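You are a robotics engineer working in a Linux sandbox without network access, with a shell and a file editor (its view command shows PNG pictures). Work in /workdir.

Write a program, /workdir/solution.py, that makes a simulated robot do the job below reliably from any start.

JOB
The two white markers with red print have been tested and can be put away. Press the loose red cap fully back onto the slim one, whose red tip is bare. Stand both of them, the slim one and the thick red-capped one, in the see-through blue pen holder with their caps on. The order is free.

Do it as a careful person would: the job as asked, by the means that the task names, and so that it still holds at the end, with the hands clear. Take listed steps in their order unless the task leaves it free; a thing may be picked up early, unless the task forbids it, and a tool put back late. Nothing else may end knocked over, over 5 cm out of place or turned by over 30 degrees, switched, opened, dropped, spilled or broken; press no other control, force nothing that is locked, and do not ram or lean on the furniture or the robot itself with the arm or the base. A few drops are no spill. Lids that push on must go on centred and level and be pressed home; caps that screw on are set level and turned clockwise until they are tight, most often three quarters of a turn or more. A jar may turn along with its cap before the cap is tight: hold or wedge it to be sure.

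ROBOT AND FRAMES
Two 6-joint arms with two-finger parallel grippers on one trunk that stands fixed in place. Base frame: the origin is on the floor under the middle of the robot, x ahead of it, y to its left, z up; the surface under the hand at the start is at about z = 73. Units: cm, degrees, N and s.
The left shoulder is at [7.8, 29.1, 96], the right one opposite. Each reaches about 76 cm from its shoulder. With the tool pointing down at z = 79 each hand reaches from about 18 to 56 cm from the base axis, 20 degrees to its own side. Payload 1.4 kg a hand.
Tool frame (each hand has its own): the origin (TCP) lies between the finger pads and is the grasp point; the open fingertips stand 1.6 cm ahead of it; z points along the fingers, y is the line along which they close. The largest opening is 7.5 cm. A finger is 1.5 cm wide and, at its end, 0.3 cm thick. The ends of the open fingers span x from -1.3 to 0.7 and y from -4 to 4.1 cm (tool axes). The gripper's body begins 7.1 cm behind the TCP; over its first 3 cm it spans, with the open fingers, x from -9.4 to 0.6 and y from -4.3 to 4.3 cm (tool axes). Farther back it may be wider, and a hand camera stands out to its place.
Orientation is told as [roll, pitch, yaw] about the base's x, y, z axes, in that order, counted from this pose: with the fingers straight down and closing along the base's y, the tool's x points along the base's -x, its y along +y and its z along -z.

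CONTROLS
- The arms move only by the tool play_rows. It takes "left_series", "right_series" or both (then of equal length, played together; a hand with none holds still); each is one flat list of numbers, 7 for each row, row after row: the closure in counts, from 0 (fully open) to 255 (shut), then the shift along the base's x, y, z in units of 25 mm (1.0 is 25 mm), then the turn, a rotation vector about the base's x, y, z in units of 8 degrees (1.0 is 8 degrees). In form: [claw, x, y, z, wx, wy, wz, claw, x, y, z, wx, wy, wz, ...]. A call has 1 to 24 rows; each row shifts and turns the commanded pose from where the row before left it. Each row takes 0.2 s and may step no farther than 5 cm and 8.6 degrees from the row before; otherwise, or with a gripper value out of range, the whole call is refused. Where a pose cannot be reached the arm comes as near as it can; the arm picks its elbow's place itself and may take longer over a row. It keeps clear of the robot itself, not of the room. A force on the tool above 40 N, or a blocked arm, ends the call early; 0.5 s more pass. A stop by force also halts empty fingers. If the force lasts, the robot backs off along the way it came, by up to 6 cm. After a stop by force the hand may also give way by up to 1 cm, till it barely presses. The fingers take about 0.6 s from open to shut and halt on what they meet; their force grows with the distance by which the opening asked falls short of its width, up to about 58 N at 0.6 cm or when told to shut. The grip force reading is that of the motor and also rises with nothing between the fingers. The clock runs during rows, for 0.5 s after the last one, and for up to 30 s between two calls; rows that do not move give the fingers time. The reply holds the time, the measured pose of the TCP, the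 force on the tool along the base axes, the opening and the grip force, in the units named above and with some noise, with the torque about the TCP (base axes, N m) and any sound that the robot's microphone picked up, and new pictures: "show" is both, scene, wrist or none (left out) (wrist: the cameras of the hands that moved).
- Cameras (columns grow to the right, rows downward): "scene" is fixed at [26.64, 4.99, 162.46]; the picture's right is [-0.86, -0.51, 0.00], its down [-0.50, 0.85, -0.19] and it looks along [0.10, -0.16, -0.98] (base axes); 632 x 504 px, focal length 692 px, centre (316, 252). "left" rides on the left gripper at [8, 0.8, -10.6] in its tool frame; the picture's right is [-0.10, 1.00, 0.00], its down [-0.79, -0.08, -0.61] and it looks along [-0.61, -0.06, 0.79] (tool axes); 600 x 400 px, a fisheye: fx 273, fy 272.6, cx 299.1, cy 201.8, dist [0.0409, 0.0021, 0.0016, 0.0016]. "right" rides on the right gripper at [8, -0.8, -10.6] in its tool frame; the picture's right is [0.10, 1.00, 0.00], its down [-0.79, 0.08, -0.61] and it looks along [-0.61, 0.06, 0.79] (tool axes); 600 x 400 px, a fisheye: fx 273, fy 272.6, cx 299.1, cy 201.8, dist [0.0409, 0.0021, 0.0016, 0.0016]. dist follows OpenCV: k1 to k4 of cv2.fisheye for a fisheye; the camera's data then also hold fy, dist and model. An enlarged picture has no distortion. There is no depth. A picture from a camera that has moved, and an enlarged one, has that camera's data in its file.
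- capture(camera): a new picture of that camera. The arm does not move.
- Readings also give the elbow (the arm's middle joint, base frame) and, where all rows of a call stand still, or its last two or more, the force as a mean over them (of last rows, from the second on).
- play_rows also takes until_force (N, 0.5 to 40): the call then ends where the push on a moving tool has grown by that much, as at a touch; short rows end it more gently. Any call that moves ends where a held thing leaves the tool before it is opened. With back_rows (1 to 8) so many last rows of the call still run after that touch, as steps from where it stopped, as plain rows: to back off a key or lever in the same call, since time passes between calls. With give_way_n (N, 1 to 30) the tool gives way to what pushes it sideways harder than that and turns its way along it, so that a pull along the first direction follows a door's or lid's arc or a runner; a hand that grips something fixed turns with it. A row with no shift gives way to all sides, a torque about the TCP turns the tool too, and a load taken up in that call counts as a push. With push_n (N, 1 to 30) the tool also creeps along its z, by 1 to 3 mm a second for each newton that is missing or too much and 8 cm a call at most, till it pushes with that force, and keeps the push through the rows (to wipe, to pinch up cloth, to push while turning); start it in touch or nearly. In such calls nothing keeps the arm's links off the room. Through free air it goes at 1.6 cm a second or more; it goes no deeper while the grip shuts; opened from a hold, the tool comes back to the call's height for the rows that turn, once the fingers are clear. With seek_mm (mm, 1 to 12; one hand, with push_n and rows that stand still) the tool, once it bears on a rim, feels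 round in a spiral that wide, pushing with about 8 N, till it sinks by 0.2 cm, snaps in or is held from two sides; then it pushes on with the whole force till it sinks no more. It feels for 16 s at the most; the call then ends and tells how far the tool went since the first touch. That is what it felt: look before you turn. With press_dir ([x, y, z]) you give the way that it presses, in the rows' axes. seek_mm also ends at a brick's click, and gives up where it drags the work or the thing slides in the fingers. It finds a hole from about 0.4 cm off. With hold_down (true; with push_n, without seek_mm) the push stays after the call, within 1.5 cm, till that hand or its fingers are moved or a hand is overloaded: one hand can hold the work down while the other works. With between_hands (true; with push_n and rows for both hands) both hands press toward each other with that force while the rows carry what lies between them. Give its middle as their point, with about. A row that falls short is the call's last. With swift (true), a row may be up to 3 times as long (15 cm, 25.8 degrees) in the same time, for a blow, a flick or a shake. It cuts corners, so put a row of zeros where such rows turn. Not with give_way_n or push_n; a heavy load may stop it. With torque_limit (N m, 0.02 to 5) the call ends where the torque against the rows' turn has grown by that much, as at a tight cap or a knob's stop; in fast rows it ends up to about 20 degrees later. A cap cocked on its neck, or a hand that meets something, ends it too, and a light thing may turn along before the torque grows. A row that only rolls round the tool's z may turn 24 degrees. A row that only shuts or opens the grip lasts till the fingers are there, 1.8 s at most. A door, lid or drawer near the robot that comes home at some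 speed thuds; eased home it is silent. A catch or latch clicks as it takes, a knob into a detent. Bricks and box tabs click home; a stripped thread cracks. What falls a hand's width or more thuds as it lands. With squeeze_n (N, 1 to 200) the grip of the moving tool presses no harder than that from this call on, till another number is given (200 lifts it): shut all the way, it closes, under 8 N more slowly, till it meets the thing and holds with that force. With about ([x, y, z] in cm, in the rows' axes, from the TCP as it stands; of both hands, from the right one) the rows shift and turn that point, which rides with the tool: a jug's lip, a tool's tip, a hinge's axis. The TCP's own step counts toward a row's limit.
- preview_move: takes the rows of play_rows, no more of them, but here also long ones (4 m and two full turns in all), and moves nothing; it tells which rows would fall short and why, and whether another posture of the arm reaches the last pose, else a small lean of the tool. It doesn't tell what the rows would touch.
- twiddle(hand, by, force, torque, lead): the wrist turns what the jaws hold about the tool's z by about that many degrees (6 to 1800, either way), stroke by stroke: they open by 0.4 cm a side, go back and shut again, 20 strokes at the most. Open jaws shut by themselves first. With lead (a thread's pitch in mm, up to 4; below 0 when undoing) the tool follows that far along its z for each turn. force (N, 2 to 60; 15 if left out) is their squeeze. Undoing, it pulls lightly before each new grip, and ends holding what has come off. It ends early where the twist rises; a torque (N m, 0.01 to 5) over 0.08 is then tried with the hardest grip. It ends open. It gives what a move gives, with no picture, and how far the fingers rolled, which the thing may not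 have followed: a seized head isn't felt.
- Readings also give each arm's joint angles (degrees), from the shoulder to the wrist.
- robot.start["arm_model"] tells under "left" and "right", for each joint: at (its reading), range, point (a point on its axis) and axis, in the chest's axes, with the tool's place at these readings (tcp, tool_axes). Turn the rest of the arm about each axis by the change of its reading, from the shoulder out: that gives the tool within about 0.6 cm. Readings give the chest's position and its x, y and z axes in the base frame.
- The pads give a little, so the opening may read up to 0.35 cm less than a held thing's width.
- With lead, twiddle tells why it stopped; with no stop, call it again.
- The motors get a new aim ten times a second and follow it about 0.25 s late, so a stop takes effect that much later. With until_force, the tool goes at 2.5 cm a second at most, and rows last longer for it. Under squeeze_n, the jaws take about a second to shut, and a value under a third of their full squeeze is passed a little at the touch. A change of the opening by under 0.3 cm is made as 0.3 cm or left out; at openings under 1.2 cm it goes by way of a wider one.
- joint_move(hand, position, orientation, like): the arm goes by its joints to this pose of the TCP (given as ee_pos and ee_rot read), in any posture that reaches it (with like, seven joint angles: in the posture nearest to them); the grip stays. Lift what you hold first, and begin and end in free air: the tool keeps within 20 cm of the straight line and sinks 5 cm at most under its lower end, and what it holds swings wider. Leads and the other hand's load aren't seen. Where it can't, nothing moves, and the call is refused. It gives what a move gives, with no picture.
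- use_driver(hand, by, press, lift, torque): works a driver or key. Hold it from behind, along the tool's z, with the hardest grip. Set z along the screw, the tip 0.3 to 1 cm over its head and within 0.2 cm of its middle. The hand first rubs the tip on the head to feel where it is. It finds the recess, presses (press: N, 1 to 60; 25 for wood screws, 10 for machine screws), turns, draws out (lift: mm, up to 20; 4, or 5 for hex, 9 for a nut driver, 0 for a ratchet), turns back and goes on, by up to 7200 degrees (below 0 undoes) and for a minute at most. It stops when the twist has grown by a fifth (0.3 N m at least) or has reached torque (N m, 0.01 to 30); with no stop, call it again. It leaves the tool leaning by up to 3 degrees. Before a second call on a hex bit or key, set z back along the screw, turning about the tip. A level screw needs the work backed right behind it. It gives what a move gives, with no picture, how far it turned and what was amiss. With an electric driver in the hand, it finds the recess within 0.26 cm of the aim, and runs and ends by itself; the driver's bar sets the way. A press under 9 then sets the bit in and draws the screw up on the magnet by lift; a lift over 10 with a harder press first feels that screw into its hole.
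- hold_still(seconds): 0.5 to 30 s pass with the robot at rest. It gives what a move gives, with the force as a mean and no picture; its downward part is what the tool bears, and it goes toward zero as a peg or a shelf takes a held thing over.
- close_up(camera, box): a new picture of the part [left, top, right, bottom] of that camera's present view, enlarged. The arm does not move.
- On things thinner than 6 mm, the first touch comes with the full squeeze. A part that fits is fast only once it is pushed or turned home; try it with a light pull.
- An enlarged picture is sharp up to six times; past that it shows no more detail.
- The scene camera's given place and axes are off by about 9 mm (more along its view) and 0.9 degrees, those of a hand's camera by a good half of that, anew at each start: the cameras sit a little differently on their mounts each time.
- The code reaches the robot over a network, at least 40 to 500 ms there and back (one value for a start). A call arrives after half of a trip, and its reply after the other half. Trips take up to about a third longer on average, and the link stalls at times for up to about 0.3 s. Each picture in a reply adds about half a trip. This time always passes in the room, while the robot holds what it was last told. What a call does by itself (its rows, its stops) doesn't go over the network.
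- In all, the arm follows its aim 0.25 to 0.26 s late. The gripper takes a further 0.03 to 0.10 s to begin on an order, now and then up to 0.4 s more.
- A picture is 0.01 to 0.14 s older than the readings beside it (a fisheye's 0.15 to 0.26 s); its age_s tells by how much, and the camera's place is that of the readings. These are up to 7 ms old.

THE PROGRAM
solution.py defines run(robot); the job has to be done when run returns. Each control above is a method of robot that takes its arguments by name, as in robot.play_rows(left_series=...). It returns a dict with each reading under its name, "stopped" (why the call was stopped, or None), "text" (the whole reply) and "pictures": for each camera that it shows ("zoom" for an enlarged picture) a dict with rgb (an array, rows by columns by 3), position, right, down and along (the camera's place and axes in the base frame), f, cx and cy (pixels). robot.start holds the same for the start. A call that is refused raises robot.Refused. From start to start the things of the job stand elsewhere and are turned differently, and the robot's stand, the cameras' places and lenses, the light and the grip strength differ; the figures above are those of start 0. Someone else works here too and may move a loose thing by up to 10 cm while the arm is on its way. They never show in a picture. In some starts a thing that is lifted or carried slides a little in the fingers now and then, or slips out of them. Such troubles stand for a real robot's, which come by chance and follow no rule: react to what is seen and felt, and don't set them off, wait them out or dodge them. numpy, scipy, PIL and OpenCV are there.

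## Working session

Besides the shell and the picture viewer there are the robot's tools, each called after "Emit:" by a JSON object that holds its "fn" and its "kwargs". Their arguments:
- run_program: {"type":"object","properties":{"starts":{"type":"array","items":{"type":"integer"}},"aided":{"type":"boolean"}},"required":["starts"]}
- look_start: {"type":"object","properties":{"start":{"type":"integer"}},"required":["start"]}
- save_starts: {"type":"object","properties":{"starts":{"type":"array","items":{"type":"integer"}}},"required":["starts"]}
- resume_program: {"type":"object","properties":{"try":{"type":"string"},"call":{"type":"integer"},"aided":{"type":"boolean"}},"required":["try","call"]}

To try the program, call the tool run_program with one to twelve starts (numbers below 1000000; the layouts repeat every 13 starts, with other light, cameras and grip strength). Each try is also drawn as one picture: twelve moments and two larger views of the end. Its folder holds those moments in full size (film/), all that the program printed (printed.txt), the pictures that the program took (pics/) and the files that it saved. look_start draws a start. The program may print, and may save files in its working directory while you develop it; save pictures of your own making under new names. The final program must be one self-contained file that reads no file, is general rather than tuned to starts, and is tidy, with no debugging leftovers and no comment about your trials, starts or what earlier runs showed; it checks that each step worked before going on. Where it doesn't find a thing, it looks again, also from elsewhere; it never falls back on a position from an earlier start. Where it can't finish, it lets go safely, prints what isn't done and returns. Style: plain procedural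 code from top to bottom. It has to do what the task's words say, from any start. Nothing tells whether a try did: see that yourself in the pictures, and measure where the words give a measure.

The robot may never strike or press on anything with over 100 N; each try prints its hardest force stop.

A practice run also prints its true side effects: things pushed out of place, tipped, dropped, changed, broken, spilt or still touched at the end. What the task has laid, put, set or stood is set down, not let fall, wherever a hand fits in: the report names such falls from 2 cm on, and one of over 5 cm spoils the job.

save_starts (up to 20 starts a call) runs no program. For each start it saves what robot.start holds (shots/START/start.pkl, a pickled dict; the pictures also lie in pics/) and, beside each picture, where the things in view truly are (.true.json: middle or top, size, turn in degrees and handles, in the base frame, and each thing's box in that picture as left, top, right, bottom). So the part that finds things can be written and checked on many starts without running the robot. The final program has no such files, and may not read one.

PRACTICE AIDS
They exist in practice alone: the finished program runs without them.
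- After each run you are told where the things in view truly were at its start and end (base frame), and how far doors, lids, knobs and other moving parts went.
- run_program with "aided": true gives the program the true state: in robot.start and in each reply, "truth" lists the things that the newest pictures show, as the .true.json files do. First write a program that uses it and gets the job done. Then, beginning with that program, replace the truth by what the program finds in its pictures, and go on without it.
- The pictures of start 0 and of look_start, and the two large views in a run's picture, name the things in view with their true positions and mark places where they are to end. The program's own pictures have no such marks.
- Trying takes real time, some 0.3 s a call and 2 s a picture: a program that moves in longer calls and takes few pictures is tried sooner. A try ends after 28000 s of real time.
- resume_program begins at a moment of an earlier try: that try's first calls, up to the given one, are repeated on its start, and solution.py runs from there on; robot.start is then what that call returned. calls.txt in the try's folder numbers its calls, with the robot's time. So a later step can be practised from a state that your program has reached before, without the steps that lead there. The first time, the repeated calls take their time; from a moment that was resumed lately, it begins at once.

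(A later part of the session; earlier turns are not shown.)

Emit:
{"fn": "run_program", "kwargs": {"starts": [715,716,718,728,729,730,731,732,733,735,736,737]}}

```text
start 715: the program ran to its end; ended at 359 s after 291 calls; force stops 0; side effects: none; picture: runs/038_start715/film.png
truly, at the start (base frame, cm): red ink permanent marker middle [44.8, 0.4, 73.8], turned 179.0 degrees; pen holder top [55.2, -6.3, 73.4], turned -153.0 degrees; red ink slim permanent marker middle [45.0, -16.6, 73.6], turned 180.0 degrees; slim permanent marker cap middle [34.9, -8.0, 75.1], turned 180.0 degrees; permanent marker cap middle [44.7, -4.7, 73.8], turned 179.0 degrees; pen holder middle [55.2, -6.3, 78.4], turned -153.0 degrees; refillable permanent marker cap middle [46.8, 11.4, 73.8], turned 117.0 degrees; fineliner cap middle [50.1, 2.7, 73.6], turned 56.0 degrees; fineliner middle [54.5, -0.2, 73.5], turned 56.0 degrees; curled top note middle [63.7, -27.2, 75.9], its own corners [[68.0, -26.7, 79.0], [59.6, -28.8, 79.0], [59.8, -29.6, 73.6], [68.2, -27.5, 73.6]], 36% lying open; sticky note pad middle [63.2, -25.2, 73.3], turned -166.0 degrees; click pen middle [63.0, -26.2, 74.0], turned 104.0 degrees; black ink refillable permanent marker middle [51.4, 13.7, 73.8], turned 117.0 degrees; rubber stamp middle [49.0, 27.0, 76.9], turned -160.0 degrees; click pen button middle [69.4, -24.7, 74.0], slid to -0.0 (shut 0.0, open 0.8); slim permanent marker cap middle [65.9, -0.7, 73.7], turned 28.0 degrees
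truly, at the end (base frame, cm): red ink permanent marker middle [56.4, -8.7, 80.0], turned -1.0 degrees; red ink slim permanent marker middle [54.7, -4.4, 79.9], turned 82.0 degrees; rubber stamp middle [49.0, 27.0, 76.9], turned -160.0 degrees; refillable permanent marker cap middle [46.8, 11.4, 73.8], turned 117.0 degrees; ink pad middle [50.0, 41.0, 73.8], turned 180.0 degrees; black ink refillable permanent marker middle [51.4, 13.7, 73.8], turned 117.0 degrees; permanent marker cap middle [56.5, -8.7, 85.2], turned -1.0 degrees; slim permanent marker cap middle [54.6, -4.4, 85.0], turned -130.0 degrees; marker refill pot middle [50.0, 56.0, 76.5], turned -120.0 degrees; pen holder middle [55.2, -6.3, 78.4], turned -153.0 degrees; fineliner cap middle [50.1, 2.7, 73.6], turned 56.0 degrees; curled top note middle [63.7, -27.2, 75.9], its own corners [[68.0, -26.7, 79.0], [59.6, -28.8, 79.0], [59.8, -29.6, 73.6], [68.2, -27.5, 73.6]], 36% lying open; click pen middle [63.0, -26.2, 74.0], turned 104.0 degrees; sticky note pad middle [63.2, -25.2, 73.3], turned -166.0 degrees; block of packing slips middle [64.0, 32.5, 73.5], turned -172.0 degrees
truly, parts that move: click pen button slides from 0 (shut) to 8 (open) mm: -0 at the start, -0 to -0 on the way, -0 at the end

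start 716: the program ran to its end; ended at 486 s after 373 calls; force stops 0; side effects: none; picture: runs/038_start716/film.png
truly, at the start (base frame, cm): red ink permanent marker middle [49.8, 10.4, 73.8], turned 179.0 degrees; pen holder top [58.8, -1.6, 73.4], turned 71.0 degrees; red ink slim permanent marker middle [50.0, -6.6, 73.6], turned 180.0 degrees; slim permanent marker cap middle [39.9, 2.0, 75.1], turned 180.0 degrees; refillable permanent marker cap middle [51.8, 21.4, 73.8], turned 117.0 degrees; permanent marker cap middle [49.7, 5.3, 73.8], turned 179.0 degrees; pen holder middle [58.8, -1.6, 78.4], turned 71.0 degrees; black ink refillable permanent marker middle [56.4, 23.7, 73.8], turned 117.0 degrees; rubber stamp middle [54.0, 37.0, 76.9], turned -160.0 degrees; fineliner middle [63.6, -5.5, 73.5], turned -79.0 degrees; curled top note middle [68.7, -17.2, 75.9], its own corners [[73.0, -16.7, 79.0], [64.7, -18.8, 79.0], [64.8, -19.6, 73.6], [73.2, -17.5, 73.6]], 36% lying open; sticky note pad middle [68.2, -15.2, 73.3], turned -166.0 degrees; click pen middle [68.0, -16.2, 74.0], turned 104.0 degrees; fineliner cap middle [68.7, -4.5, 73.6], turned -79.0 degrees; slim permanent marker cap middle [70.9, 9.3, 73.7], turned 28.0 degrees; click pen button middle [74.4, -14.7, 74.0], slid to -0.0 (shut 0.0, open 0.8)
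truly, at the end (base frame, cm): red ink permanent marker middle [58.7, -4.5, 80.0], turned 73.0 degrees; pen holder top [58.8, -1.6, 73.4], turned 71.0 degrees; red ink slim permanent marker middle [60.6, 0.4, 79.9], turned 66.0 degrees; refillable permanent marker cap middle [51.8, 21.4, 73.8], turned 117.0 degrees; rubber stamp middle [54.0, 37.0, 76.9], turned -160.0 degrees; black ink refillable permanent marker middle [56.4, 23.7, 73.8], turned 117.0 degrees; permanent marker cap middle [58.7, -4.4, 85.2], turned 73.0 degrees; ink pad middle [55.0, 51.0, 73.8], turned 180.0 degrees
truly, parts that move: click pen button slides from 0 (shut) to 8 (open) mm: -0 at the start, -0 to -0 on the way, -0 at the end

start 718: the program ran to its end; ended at 366 s after 303 calls; force stops 0; side effects: none; picture: runs/038_start718/film.png
truly, at the start (base frame, cm): red ink permanent marker middle [39.8, 5.4, 73.8], turned 179.0 degrees; pen holder top [50.2, -4.5, 73.4], turned 12.0 degrees; red ink slim permanent marker middle [40.0, -11.6, 73.6], turned 180.0 degrees; slim permanent marker cap middle [29.9, -3.0, 75.1], turned 180.0 degrees; refillable permanent marker cap middle [41.8, 16.4, 73.8], turned 117.0 degrees; permanent marker cap middle [39.7, 0.3, 73.8], turned 179.0 degrees; black ink refillable permanent marker middle [46.4, 18.7, 73.8], turned 117.0 degrees; pen holder middle [50.2, -4.5, 78.4], turned 12.0 degrees; fineliner middle [49.3, -10.6, 73.5], turned -139.0 degrees; rubber stamp middle [44.0, 32.0, 76.9], turned -160.0 degrees; fineliner cap middle [52.8, -14.5, 73.6], turned -139.0 degrees; slim permanent marker cap middle [60.9, 4.3, 73.7], turned 28.0 degrees; curled top note middle [58.7, -22.2, 75.9], its own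 corners [[63.0, -21.7, 79.0], [54.7, -23.8, 79.0], [54.8, -24.6, 73.6], [63.2, -22.5, 73.6]], 36% lying open; slim whiteboard marker cap middle [64.3, 8.5, 73.7], turned 20.0 degrees; sticky note pad middle [58.2, -20.2, 73.3], turned -166.0 degrees; click pen middle [58.0, -21.2, 74.0], turned 104.0 degrees
truly, at the end (base frame, cm): red ink permanent marker middle [50.3, -1.7, 80.0], turned 147.0 degrees; pen holder top [50.2, -4.5, 73.4], turned 12.0 degrees; red ink slim permanent marker middle [50.7, -6.9, 79.9], turned -40.0 degrees; rubber stamp middle [44.0, 32.0, 76.9], turned -160.0 degrees; refillable permanent marker cap middle [41.8, 16.4, 73.8], turned 117.0 degrees; black ink refillable permanent marker middle [46.4, 18.7, 73.8], turned 117.0 degrees; ink pad middle [45.0, 46.0, 73.8], turned 180.0 degrees; slim permanent marker cap middle [50.7, -6.9, 85.0], turned -159.0 degrees; fineliner middle [49.3, -10.6, 73.5], turned -139.0 degrees; fineliner cap middle [52.8, -14.5, 73.6], turned -139.0 degrees; permanent marker cap middle [50.2, -1.7, 85.2], turned 147.0 degrees; curled top note middle [58.7, -22.2, 75.9], its own corners [[63.0, -21.7, 79.0], [54.7, -23.8, 79.0], [54.8, -24.6, 73.6], [63.2, -22.5, 73.6]], 36% lying open; pen holder middle [50.2, -4.5, 78.4], turned 12.0 degrees; click pen middle [58.0, -21.2, 74.0], turned 104.0 degrees; block of packing slips middle [59.0, 37.5, 73.5], turned -172.0 degrees; sticky note pad middle [58.2, -20.2, 73.3], turned -166.0 degrees
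truly, parts that move: click pen button slides from 0 (shut) to 8 (open) mm: -0 at the start, -0 to -0 on the way, -0 at the end

start 728: the program ran to its end; ended at 376 s after 305 calls; force stops 0; side effects: marker red/cap was dropped, not set down; picture: runs/038_start728/film.png
truly, at the start (base frame, cm): red ink permanent marker middle [44.8, 0.4, 73.8], turned 179.0 degrees; pen holder top [55.2, -6.3, 73.4], turned -153.0 degrees; red ink slim permanent marker middle [45.0, -16.6, 73.6], turned 180.0 degrees; slim permanent marker cap middle [34.9, -8.0, 75.1], turned 180.0 degrees; ink pad middle [50.0, 41.0, 73.8], turned 180.0 degrees; permanent marker cap middle [44.7, -4.7, 73.8], turned 179.0 degrees; rubber stamp middle [49.0, 27.0, 76.9], turned -160.0 degrees; marker refill pot middle [50.0, 56.0, 76.5], turned -120.0 degrees; pen holder middle [55.2, -6.3, 78.4], turned -153.0 degrees; curled top note middle [63.7, -27.2, 75.9], its own corners [[68.0, -26.7, 79.0], [59.6, -28.8, 79.0], [59.8, -29.6, 73.6], [68.2, -27.5, 73.6]], 36% lying open; mesh pen pot middle [50.5, 69.0, 77.9], turned 180.0 degrees; click pen middle [63.0, -26.2, 74.0], turned 104.0 degrees; sticky note pad middle [63.2, -25.2, 73.3], turned -166.0 degrees; fineliner cap middle [50.1, 2.7, 73.6], turned 56.0 degrees; fineliner middle [54.5, -0.2, 73.5], turned 56.0 degrees; refillable permanent marker cap middle [46.8, 11.4, 73.8], turned 117.0 degrees
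truly, at the end (base frame, cm): red ink permanent marker middle [56.3, -8.8, 80.0], turned -30.0 degrees; pen holder top [55.2, -6.3, 73.4], turned -153.0 degrees; red ink slim permanent marker middle [54.9, -4.2, 79.9], turned 72.0 degrees; rubber stamp middle [49.0, 27.0, 76.9], turned -160.0 degrees; refillable permanent marker cap middle [46.8, 11.4, 73.8], turned 117.0 degrees; ink pad middle [50.0, 41.0, 73.8], turned 180.0 degrees; black ink refillable permanent marker middle [51.4, 13.7, 73.8], turned 117.0 degrees; permanent marker cap middle [56.4, -8.9, 85.2], turned -30.0 degrees; slim permanent marker cap middle [54.9, -4.1, 85.0], turned 86.0 degrees; marker refill pot middle [50.0, 56.0, 76.5], turned -120.0 degrees; pen holder middle [55.2, -6.3, 78.4], turned -153.0 degrees; fineliner cap middle [50.1, 2.7, 73.6], turned 56.0 degrees; curled top note middle [63.7, -27.2, 75.9], its own corners [[68.0, -26.7, 79.0], [59.6, -28.8, 79.0], [59.8, -29.6, 73.6], [68.2, -27.5, 73.6]], 36% lying open; click pen middle [63.0, -26.2, 74.0], turned 104.0 degrees; sticky note pad middle [63.2, -25.2, 73.3], turned -166.0 degrees; block of packing slips middle [64.0, 32.5, 73.5], turned -172.0 degrees

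start 729: the program ran to its end; ended at 398 s after 325 calls; force stops 0; side effects: none; picture: runs/038_start729/film.png
truly, at the start (base frame, cm): red ink permanent marker middle [49.8, 10.4, 73.8], turned 179.0 degrees; pen holder top [58.8, -1.6, 73.4], turned 71.0 degrees; red ink slim permanent marker middle [50.0, -6.6, 73.6], turned 180.0 degrees; slim permanent marker cap middle [39.9, 2.0, 75.1], turned 180.0 degrees; permanent marker cap middle [49.7, 5.3, 73.8], turned 179.0 degrees; pen holder middle [58.8, -1.6, 78.4], turned 71.0 degrees; rubber stamp middle [54.0, 37.0, 76.9], turned -160.0 degrees; fineliner middle [63.6, -5.5, 73.5], turned -79.0 degrees; ink pad middle [55.0, 51.0, 73.8], turned 180.0 degrees; refillable permanent marker cap middle [51.8, 21.4, 73.8], turned 117.0 degrees; marker refill pot middle [55.0, 66.0, 76.5], turned -120.0 degrees; curled top note middle [68.7, -17.2, 75.9], its own corners [[73.0, -16.7, 79.0], [64.7, -18.8, 79.0], [64.8, -19.6, 73.6], [73.2, -17.5, 73.6]], 36% lying open; sticky note pad middle [68.2, -15.2, 73.3], turned -166.0 degrees; click pen middle [68.0, -16.2, 74.0], turned 104.0 degrees; fineliner cap middle [68.7, -4.5, 73.6], turned -79.0 degrees
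truly, at the end (base frame, cm): red ink permanent marker middle [61.3, -3.1, 80.0], turned 79.0 degrees; pen holder top [58.8, -1.6, 73.4], turned 71.0 degrees; red ink slim permanent marker middle [56.7, -0.9, 79.9], turned -145.0 degrees; refillable permanent marker cap middle [51.8, 21.4, 73.8], turned 117.0 degrees; rubber stamp middle [54.0, 37.0, 76.9], turned -160.0 degrees; black ink refillable permanent marker middle [56.4, 23.7, 73.8], turned 117.0 degrees; ink pad middle [55.0, 51.0, 73.8], turned 180.0 degrees; slim permanent marker cap middle [56.6, -0.9, 85.0], turned -153.0 degrees
truly, parts that move: click pen button slides from 0 (shut) to 8 (open) mm: -0 at the start, -0 to -0 on the way, -0 at the end

start 730: the program ran to its end; ended at 702 s after 526 calls; force stops 0; side effects: none; picture: runs/038_start730/film.png
truly, at the start (base frame, cm): red ink permanent marker middle [39.8, 10.4, 73.8], turned 179.0 degrees; pen holder top [48.6, -3.0, 73.4], turned 45.0 degrees; red ink slim permanent marker middle [40.0, -6.6, 73.6], turned 180.0 degrees; refillable permanent marker cap middle [41.8, 21.4, 73.8], turned 117.0 degrees; permanent marker cap middle [39.7, 5.3, 73.8], turned 179.0 degrees; slim permanent marker cap middle [29.9, 2.0, 75.1], turned 180.0 degrees; black ink refillable permanent marker middle [46.4, 23.7, 73.8], turned 117.0 degrees; pen holder middle [48.6, -3.0, 78.4], turned 45.0 degrees; rubber stamp middle [44.0, 37.0, 76.9], turned -160.0 degrees; fineliner middle [51.1, -8.6, 73.5], turned -106.0 degrees; slim permanent marker cap middle [60.9, 9.3, 73.7], turned 28.0 degrees; slim whiteboard marker cap middle [64.3, 13.5, 73.7], turned 20.0 degrees; black ink slim permanent marker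 middle [63.3, 4.8, 73.7], turned 28.0 degrees; fineliner cap middle [56.2, -10.0, 73.6], turned -106.0 degrees; curled top note middle [58.7, -17.2, 75.9], its own corners [[63.0, -16.7, 79.0], [54.7, -18.8, 79.0], [54.8, -19.6, 73.6], [63.2, -17.5, 73.6]], 36% lying open; black ink slim whiteboard marker middle [66.0, 8.7, 73.7], turned 20.0 degrees
truly, at the end (base frame, cm): red ink permanent marker middle [50.9, -1.0, 80.0], turned 126.0 degrees; pen holder top [48.6, -3.0, 73.4], turned 45.0 degrees; red ink slim permanent marker middle [47.2, -4.1, 79.9], turned 153.0 degrees; rubber stamp middle [44.0, 37.0, 76.9], turned -160.0 degrees; refillable permanent marker cap middle [41.8, 21.4, 73.8], turned 117.0 degrees; black ink refillable permanent marker middle [46.4, 23.7, 73.8], turned 117.0 degrees; slim permanent marker cap middle [47.2, -4.1, 85.0], turned -36.0 degrees; ink pad middle [45.0, 51.0, 73.8], turned 180.0 degrees; fineliner middle [51.1, -8.6, 73.5], turned -106.0 degrees; pen holder middle [48.6, -3.0, 78.4], turned 45.0 degrees; permanent marker cap middle [50.9, -1.0, 85.2], turned 126.0 degrees; curled top note middle [58.7, -17.2, 75.9], its own corners [[63.0, -16.7, 79.0], [54.7, -18.8, 79.0], [54.8, -19.6, 73.6], [63.2, -17.5, 73.6]], 36% lying open; block of packing slips middle [59.0, 42.5, 73.5], turned -172.0 degrees; click pen middle [58.0, -16.2, 74.0], turned 104.0 degrees; sticky note pad middle [58.2, -15.2, 73.3], turned -166.0 degrees; fineliner cap middle [56.2, -10.0, 73.6], turned -106.0 degrees
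truly, parts that move: click pen button slides from 0 (shut) to 8 (open) mm: -0 at the start, -0 to -0 on the way, -0 at the end

start 731: the program ran to its end; ended at 1114 s after 828 calls; force stops 0; side effects: none; picture: runs/038_start731/film.png
truly, at the start (base frame, cm): red ink permanent marker middle [39.8, 5.4, 73.8], turned 179.0 degrees; pen holder top [50.2, -4.5, 73.4], turned 12.0 degrees; red ink slim permanent marker middle [40.0, -11.6, 73.6], turned 180.0 degrees; slim permanent marker cap middle [29.9, -3.0, 75.1], turned 180.0 degrees; fineliner middle [49.3, -10.6, 73.5], turned -139.0 degrees; refillable permanent marker cap middle [41.8, 16.4, 73.8], turned 117.0 degrees; pen holder middle [50.2, -4.5, 78.4], turned 12.0 degrees; fineliner cap middle [52.8, -14.5, 73.6], turned -139.0 degrees; permanent marker cap middle [39.7, 0.3, 73.8], turned 179.0 degrees; curled top note middle [58.7, -22.2, 75.9], its own corners [[63.0, -21.7, 79.0], [54.7, -23.8, 79.0], [54.8, -24.6, 73.6], [63.2, -22.5, 73.6]], 36% lying open; black ink refillable permanent marker middle [46.4, 18.7, 73.8], turned 117.0 degrees; click pen middle [58.0, -21.2, 74.0], turned 104.0 degrees; sticky note pad middle [58.2, -20.2, 73.3], turned -166.0 degrees; rubber stamp middle [44.0, 32.0, 76.9], turned -160.0 degrees; slim permanent marker cap middle [60.9, 4.3, 73.7], turned 28.0 degrees; black ink slim permanent marker middle [63.3, -0.2, 73.7], turned 28.0 degrees
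truly, at the end (base frame, cm): red ink permanent marker middle [50.5, -6.9, 80.0], turned 108.0 degrees; pen holder top [49.9, -4.1, 73.4], turned 9.0 degrees; red ink slim permanent marker middle [31.2, 19.2, 73.7], turned 4.0 degrees; rubber stamp middle [44.0, 32.0, 76.9], turned -160.0 degrees; slim permanent marker cap middle [31.5, 14.1, 73.6], turned -176.0 degrees; refillable permanent marker cap middle [41.8, 16.4, 73.8], turned 117.0 degrees; black ink refillable permanent marker middle [46.4, 18.7, 73.8], turned 117.0 degrees; ink pad middle [45.0, 46.0, 73.8], turned 180.0 degrees; permanent marker cap middle [51.6, -7.1, 85.0], turned 108.0 degrees; fineliner middle [49.3, -10.6, 73.5], turned -139.0 degrees; fineliner cap middle [52.8, -14.5, 73.6], turned -139.0 degrees; curled top note middle [58.7, -22.2, 75.9], its own corners [[63.0, -21.7, 79.0], [54.7, -23.8, 79.0], [54.8, -24.6, 73.6], [63.2, -22.5, 73.6]], 36% lying open; pen holder middle [49.9, -4.1, 78.4], turned 9.0 degrees; click pen middle [58.0, -21.2, 74.0], turned 104.0 degrees; sticky note pad middle [58.2, -20.2, 73.3], turned -166.0 degrees; block of packing slips middle [59.0, 37.5, 73.5], turned -172.0 degrees
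truly, parts that move: click pen button slides from 0 (shut) to 8 (open) mm: -0 at the start, -0 to -0 on the way, -0 at the end
Not done: the thick marker does not stand in the holder.
Not done: the slim marker does not stand in the holder.

start 732: the program ran to its end; ended at 484 s after 343 calls; force stops 0; side effects: none; picture: runs/038_start732/film.png
truly, at the start (base frame, cm): red ink permanent marker middle [49.8, 0.4, 73.8], turned 179.0 degrees; pen holder top [59.8, -9.7, 73.4], turned 158.0 degrees; red ink slim permanent marker middle [50.0, -16.6, 73.6], turned 180.0 degrees; slim permanent marker cap middle [39.9, -8.0, 75.1], turned 180.0 degrees; refillable permanent marker cap middle [51.8, 11.4, 73.8], turned 117.0 degrees; permanent marker cap middle [49.7, -4.7, 73.8], turned 179.0 degrees; black ink refillable permanent marker middle [56.4, 13.7, 73.8], turned 117.0 degrees; rubber stamp middle [54.0, 27.0, 76.9], turned -160.0 degrees; pen holder middle [59.8, -9.7, 78.4], turned 158.0 degrees; fineliner cap middle [63.2, 0.0, 73.6], turned 7.0 degrees; fineliner middle [64.0, -5.2, 73.5], turned 7.0 degrees; curled top note middle [68.7, -27.2, 75.9], its own corners [[73.0, -26.7, 79.0], [64.6, -28.8, 79.0], [64.8, -29.6, 73.6], [73.2, -27.5, 73.6]], 36% lying open; sticky note pad middle [68.2, -25.2, 73.3], turned -166.0 degrees; click pen middle [68.0, -26.2, 74.0], turned 104.0 degrees; slim permanent marker cap middle [70.9, -0.7, 73.7], turned 28.0 degrees
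truly, at the end (base frame, cm): red ink permanent marker middle [58.9, -12.1, 80.0], turned 81.0 degrees; pen holder top [59.8, -9.7, 73.4], turned 158.0 degrees; red ink slim permanent marker middle [57.9, -8.6, 79.9], turned 87.0 degrees; rubber stamp middle [54.0, 27.0, 76.9], turned -160.0 degrees; refillable permanent marker cap middle [51.8, 11.4, 73.8], turned 117.0 degrees; ink pad middle [55.0, 41.0, 73.8], turned 180.0 degrees; permanent marker cap middle [58.9, -12.1, 85.2], turned 81.0 degrees; slim permanent marker cap middle [57.9, -8.6, 85.0], turned 82.0 degrees; black ink refillable permanent marker middle [56.4, 13.7, 73.8], turned 117.0 degrees; pen holder middle [59.8, -9.7, 78.4], turned 158.0 degrees; marker refill pot middle [55.0, 56.0, 76.5], turned -120.0 degrees
truly, parts that move: click pen button slides from 0 (shut) to 8 (open) mm: -0 at the start, -0 to -0 on the way, -0 at the end

start 733: the program ran to its end; ended at 470 s after 351 calls; force stops 0; side effects: none; picture: runs/038_start733/film.png
truly, at the start (base frame, cm): red ink permanent marker middle [49.8, 0.4, 73.8], turned 179.0 degrees; pen holder top [60.0, -8.1, 73.4], turned 87.0 degrees; red ink slim permanent marker middle [50.0, -16.6, 73.6], turned 180.0 degrees; slim permanent marker cap middle [39.9, -8.0, 75.1], turned 180.0 degrees; refillable permanent marker cap middle [51.8, 11.4, 73.8], turned 117.0 degrees; permanent marker cap middle [49.7, -4.7, 73.8], turned 179.0 degrees; black ink refillable permanent marker middle [56.4, 13.7, 73.8], turned 117.0 degrees; rubber stamp middle [54.0, 27.0, 76.9], turned -160.0 degrees; pen holder middle [60.0, -8.1, 78.4], turned 87.0 degrees; fineliner middle [65.6, -10.6, 73.5], turned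 -64.0 degrees
truly, at the end (base frame, cm): red ink permanent marker middle [59.8, -10.6, 80.0], turned 103.0 degrees; pen holder top [60.0, -8.1, 73.4], turned 87.0 degrees; red ink slim permanent marker middle [61.2, -5.8, 79.9], turned 54.0 degrees; rubber stamp middle [54.0, 27.0, 76.9], turned -160.0 degrees; refillable permanent marker cap middle [51.8, 11.4, 73.8], turned 117.0 degrees; ink pad middle [55.0, 41.0, 73.8], turned 180.0 degrees; permanent marker cap middle [59.8, -10.6, 85.2], turned 103.0 degrees; black ink refillable permanent marker middle [56.4, 13.7, 73.8], turned 117.0 degrees; marker refill pot middle [55.0, 56.0, 76.5], turned -120.0 degrees; slim permanent marker cap middle [61.2, -5.7, 85.0], turned 65.0 degrees; pen holder middle [60.0, -8.1, 78.4], turned 87.0 degrees
truly, parts that move: click pen button slides from 0 (shut) to 8 (open) mm: -0 at the start, -0 to -0 on the way, -0 at the end

start 735: the program ran to its end; ended at 417 s after 262 calls; force stops 0; side effects: none; picture: runs/038_start735/film.png
truly, at the start (base frame, cm): red ink permanent marker middle [44.8, 10.4, 73.8], turned 179.0 degrees; pen holder top [56.1, -1.5, 73.4], turned 82.0 degrees; red ink slim permanent marker middle [45.0, -6.6, 73.6], turned 180.0 degrees; slim permanent marker cap middle [34.9, 2.0, 75.1], turned 180.0 degrees; refillable permanent marker cap middle [46.8, 21.4, 73.8], turned 117.0 degrees; permanent marker cap middle [44.7, 5.3, 73.8], turned 179.0 degrees; pen holder middle [56.1, -1.5, 78.4], turned 82.0 degrees; black ink refillable permanent marker middle [51.4, 23.7, 73.8], turned 117.0 degrees; rubber stamp middle [49.0, 37.0, 76.9], turned -160.0 degrees; fineliner middle [61.5, -4.4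, 73.5], turned -68.0 degrees; curled top note middle [63.7, -17.2, 75.9], its own corners [[68.0, -16.7, 79.0], [59.7, -18.8, 79.0], [59.8, -19.6, 73.6], [68.2, -17.5, 73.6]], 36% lying open; sticky note pad middle [63.2, -15.2, 73.3], turned -166.0 degrees; click pen middle [63.0, -16.2, 74.0], turned 104.0 degrees; slim permanent marker cap middle [65.9, 9.3, 73.7], turned 28.0 degrees
truly, at the end (base frame, cm): red ink permanent marker middle [58.8, -2.5, 80.0], turned 90.0 degrees; pen holder top [56.1, -1.5, 73.4], turned 82.0 degrees; red ink slim permanent marker middle [54.2, -1.3, 79.9], turned 91.0 degrees; refillable permanent marker cap middle [46.8, 21.4, 73.8], turned 117.0 degrees; rubber stamp middle [49.0, 37.0, 76.9], turned -160.0 degrees; black ink refillable permanent marker middle [51.4, 23.7, 73.8], turned 117.0 degrees; ink pad middle [50.0, 51.0, 73.8], turned 180.0 degrees; slim permanent marker cap middle [54.2, -1.2, 85.0], turned 106.0 degrees; permanent marker cap middle [58.8, -2.4, 85.2], turned 90.0 degrees; curled top note middle [63.7, -17.2, 75.9], its own corners [[68.0, -16.7, 79.0], [59.7, -18.8, 79.0], [59.8, -19.6, 73.6], [68.2, -17.5, 73.6]], 36% lying open
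truly, parts that move: click pen button slides from 0 (shut) to 8 (open) mm: -0 at the start, -0 to -0 on the way, -0 at the end

start 736: the program ran to its end; ended at 652 s after 482 calls; force stops 0; side effects: none; picture: runs/038_start736/film.png
truly, at the start (base frame, cm): red ink permanent marker middle [44.8, 0.4, 73.8], turned 179.0 degrees; pen holder top [53.9, -10.3, 73.4], turned -23.0 degrees; red ink slim permanent marker middle [45.0, -16.6, 73.6], turned 180.0 degrees; slim permanent marker cap middle [34.9, -8.0, 75.1], turned 180.0 degrees; refillable permanent marker cap middle [46.8, 11.4, 73.8], turned 117.0 degrees; fineliner cap middle [50.3, -20.0, 73.6], turned -174.0 degrees; fineliner middle [49.7, -14.8, 73.5], turned -174.0 degrees; permanent marker cap middle [44.7, -4.7, 73.8], turned 179.0 degrees; black ink refillable permanent marker middle [51.4, 13.7, 73.8], turned 117.0 degrees; pen holder middle [53.9, -10.3, 78.4], turned -23.0 degrees; rubber stamp middle [49.0, 27.0, 76.9], turned -160.0 degrees; curled top note middle [63.7, -27.2, 75.9], its own corners [[68.0, -26.7, 79.0], [59.6, -28.8, 79.0], [59.8, -29.6, 73.6], [68.2, -27.5, 73.6]], 36% lying open; sticky note pad middle [63.2, -25.2, 73.3], turned -166.0 degrees; click pen middle [63.0, -26.2, 74.0], turned 104.0 degrees; slim permanent marker cap middle [65.9, -0.7, 73.7], turned 28.0 degrees; click pen button middle [69.4, -24.7, 74.0], slid to -0.0 (shut 0.0, open 0.8)
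truly, at the end (base frame, cm): red ink permanent marker middle [56.6, -11.7, 80.0], turned 92.0 degrees; pen holder top [54.2, -10.5, 73.4], turned -24.0 degrees; red ink slim permanent marker middle [27.0, 5.7, 79.3], turned 62.0 degrees; slim permanent marker cap middle [33.3, 18.5, 75.1], turned -124.0 degrees; rubber stamp middle [49.0, 27.0, 76.9], turned -160.0 degrees; fineliner cap middle [50.3, -20.0, 73.6], turned -174.0 degrees; ink pad middle [50.0, 41.0, 73.8], turned 180.0 degrees; refillable permanent marker cap middle [46.8, 11.4, 73.8], turned 117.0 degrees; fineliner middle [49.7, -14.8, 73.5], turned -174.0 degrees; permanent marker cap middle [56.6, -11.6, 85.2], turned 92.0 degrees; black ink refillable permanent marker middle [51.4, 13.7, 73.8], turned 117.0 degrees; pen holder middle [54.2, -10.5, 78.4], turned -24.0 degrees; marker refill pot middle [50.0, 56.0, 76.5], turned -120.0 degrees; curled top note middle [63.7, -27.2, 75.9], its own corners [[68.0, -26.7, 79.0], [59.6, -28.8, 79.0], [59.8, -29.6, 73.6], [68.2, -27.5, 73.6]], 36% lying open; click pen middle [63.0, -26.2, 74.0], turned 104.0 degrees; sticky note pad middle [63.2, -25.2, 73.3], turned -166.0 degrees
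truly, parts that move: click pen button slides from 0 (shut) to 8 (open) mm: -0 at the start, -0 to -0 on the way, -0 at the end
Not done: the cap is not on the slim marker.
Not done: the slim marker does not stand in the holder.

start 737: the program ran to its end; ended at 427 s after 390 calls; force stops 0; side effects: none; picture: runs/038_start737/film.png
truly, at the start (base frame, cm): red ink permanent marker middle [44.8, 5.4, 73.8], turned 179.0 degrees; pen holder top [56.0, -3.9, 73.4], turned 9.0 degrees; red ink slim permanent marker middle [45.0, -11.6, 73.6], turned 180.0 degrees; refillable permanent marker cap middle [46.8, 16.4, 73.8], turned 117.0 degrees; slim permanent marker cap middle [34.9, -3.0, 75.1], turned 180.0 degrees; black ink refillable permanent marker middle [51.4, 18.7, 73.8], turned 117.0 degrees; permanent marker cap middle [44.7, 0.3, 73.8], turned 179.0 degrees; rubber stamp middle [49.0, 32.0, 76.9], turned -160.0 degrees; fineliner middle [54.8, -9.9, 73.5], turned -142.0 degrees; pen holder middle [56.0, -3.9, 78.4], turned 9.0 degrees; fineliner cap middle [58.1, -14.0, 73.6], turned -141.0 degrees; curled top note middle [63.7, -22.2, 75.9], its own corners [[68.0, -21.7, 79.0], [59.7, -23.8, 79.0], [59.8, -24.6, 73.6], [68.2, -22.5, 73.6]], 36% lying open; click pen middle [63.0, -21.2, 74.0], turned 104.0 degrees; sticky note pad middle [63.2, -20.2, 73.3], turned -166.0 degrees; slim permanent marker cap middle [65.9, 4.3, 73.7], turned 28.0 degrees; slim whiteboard marker cap middle [69.3, 8.5, 73.7], turned 20.0 degrees
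truly, at the end (base frame, cm): red ink permanent marker middle [56.4, -6.4, 80.0], turned 84.0 degrees; pen holder top [56.0, -3.9, 73.4], turned 9.0 degrees; red ink slim permanent marker middle [36.9, -13.6, 73.6], turned 179.0 degrees; rubber stamp middle [49.0, 32.0, 76.9], turned -160.0 degrees; refillable permanent marker cap middle [46.8, 16.4, 73.8], turned 117.0 degrees; black ink refillable permanent marker middle [51.4, 18.7, 73.8], turned 117.0 degrees; ink pad middle [50.0, 46.0, 73.8], turned 180.0 degrees; permanent marker cap middle [56.4, -6.3, 85.2], turned 84.0 degrees; fineliner middle [54.8, -9.9, 73.5], turned -142.0 degrees; fineliner cap middle [58.1, -14.0, 73.6], turned -141.0 degrees; curled top note middle [63.7, -22.2, 75.9], its own corners [[68.0, -21.7, 79.0], [59.7, -23.8, 79.0], [59.8, -24.6, 73.6], [68.2, -22.5, 73.6]], 36% lying open; pen holder middle [56.0, -3.9, 78.4], turned 9.0 degrees; marker refill pot middle [50.0, 61.0, 76.5], turned -120.0 degrees; click pen middle [63.0, -21.2, 74.0], turned 104.0 degrees; block of packing slips middle [64.0, 37.5, 73.5], turned -172.0 degrees
truly, parts that move: click pen button slides from 0 (shut) to 8 (open) mm: -0 at the start, -0 to -0 on the way, -0 at the end
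Not done: the cap is not on the slim marker.
Not done: the slim marker does not stand in the holder.
```

```bash
cd /workdir && wc -l src/*.py && cat build.sh && ls runs | tail -30 && cat dev/faults.py && cat /tmp/plans.py
```

```text
  126 src/a_base.py
  386 src/b_vision.py
  377 src/c_motion.py
  174 src/d_look.py
   68 src/dbg.py
  223 src/e_plan.py
  447 src/f_job.py
   63 src/g_run.py
 1864 total
#!/bin/bash
cd /workdir; cat src/a_base.py src/dbg.py src/b_vision.py src/c_motion.py src/d_look.py src/e_plan.py src/f_job.py src/g_run.py $@ > solution.py; python3 -m py_compile solution.py && wc -l solution.py
034_start722
034_start723
034_start724
034_start725
034_start726
034_start727
037_start715
037_start716
037_start718
037_start728
037_start729
037_start730
037_start731
037_start732
037_start733
037_start735
037_start736
037_start737
038_start715
038_start716
038_start718
038_start728
038_start729
038_start730
038_start731
038_start732
038_start733
038_start735
038_start736
038_start737


# ---- practice only: let go of things on purpose to exercise the recovery paths
FAULT = {"list": None}
def _fault(kind):
    if kind in FAULT["list"]:
        FAULT["list"].remove(kind); debug("FAULT", kind); return True
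def _let_slip(hand):
    state["robot"].play_rows(**{hand + "_series": [255 * (1 - 2.6 / 7.5), 0, 0, 0, 0, 0, 0] * 3}); debug_count()
    state["robot"].play_rows(**{hand + "_series": [255, 0, 0, 0, 0, 0, 0] * 3}); debug_count()
    play(hand, [], 1)
_rise = rise
def rise(hand, height, step=1.5):
    ok = _rise(hand, height, step)
    held = state["held"][hand]
    if held and height == 4.5 and _fault(held["name"] + "_lift"):
        if held["name"] == "cap":
            p, R = hand_pose(hand); a = np.random.default_rng(FAULT["seed"]).uniform(0, 360)
            steer(hand, (p - 1.5 * UP, turn(heading(a), 24) @ R))
        _let_slip(hand)
    return ok
_check_grip = check_grip
def check_grip(hand, sideways=0.07):
    held = state["held"][hand]
    if held and sideways == 0.07 and _fault(held["name"] + ("_holder" if hangs(hand) else "_over")):
        _let_slip(hand)
    if held and sideways == 0.15 and _fault(held["name"] + "_hang"):
        _let_slip(hand)
    return _check_grip(hand, sideways)
_stand_in_holder = stand_in_holder
def stand_in_holder(hand, bottom):
    if _fault(state["held"][hand]["name"] + "_inside"):
        _let_slip(hand)
    return _stand_in_holder(hand, bottom)
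_press_cap = press_cap
def press_cap(way):
    if _fault("cap_threaded"):
        _let_slip("left")
    return _press_cap(way) if state["held"]["left"] else None
_pick = pick
def pick(hand, held, side):
    if _fault(held["name"] + "_moved"):
        state["things"][held["name"]]["foot"] = state["things"][held["name"]]["foot"] + [-4.0, 4.0, 0]
    return _pick(hand, held, side)
_best_insertion = best_insertion
def best_insertion(hand, held):
    if state["held"][hand] is held and _fault(held["name"] + "_holdermoved"):
        state["holder"]["top"] = state["holder"]["top"] + [-4.0, 4.0, 0]
    return _best_insertion(hand, held)
_reach_for_marker = reach_for_marker
def reach_for_marker(hand, held, side):
    ok = _reach_for_marker(hand, held, side)
    if _fault(held["name"] + "_offered"):
        _let_slip(other_hand(hand))
    return ok
_storing_grip = storing_grip
def storing_grip(name):
    if "mirror" not in FAULT["list"]:
        return _storing_grip(name)
    grips = [("right", grip_at(name, 12.3, slope, PAD - [0, 0, 0.3])) for slope in (156, 160, 164)]
    plans = [best_insertion(hand, held) for hand, held in grips]
    debug("MIRROR", [p and p[0] for p in plans])
    return cheapest((plan[0], hand, held) for plan, (hand, held) in zip(plans, grips) if plan) or _storing_grip(name)
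_run = run
def run(robot):
    key = int(abs(robot.start["pictures"]["scene"]["position"][0]) * 1000) % 1000
    FAULT["seed"] = key
    FAULT["list"] = list(PLANS[key])
    state["reply"] = robot.start
    debug("FAULTS", FAULT["list"])
    _run(robot)
PLANS = {330: ['thick_over'], 970: ['slim_over'], 550: ['mirror'], 290: ['thick_hang', 'cap_moved'], 30: ['slim_holder'], 920: ['mirror'], 0: ['thick_holder', 'bare_moved'], 510: ['thick_offered', 'slim_holdermoved'], 360: ['bare_over', 'thick_holdermoved'], 320: [], 740: ['cap_over', 'thick_moved']}
```

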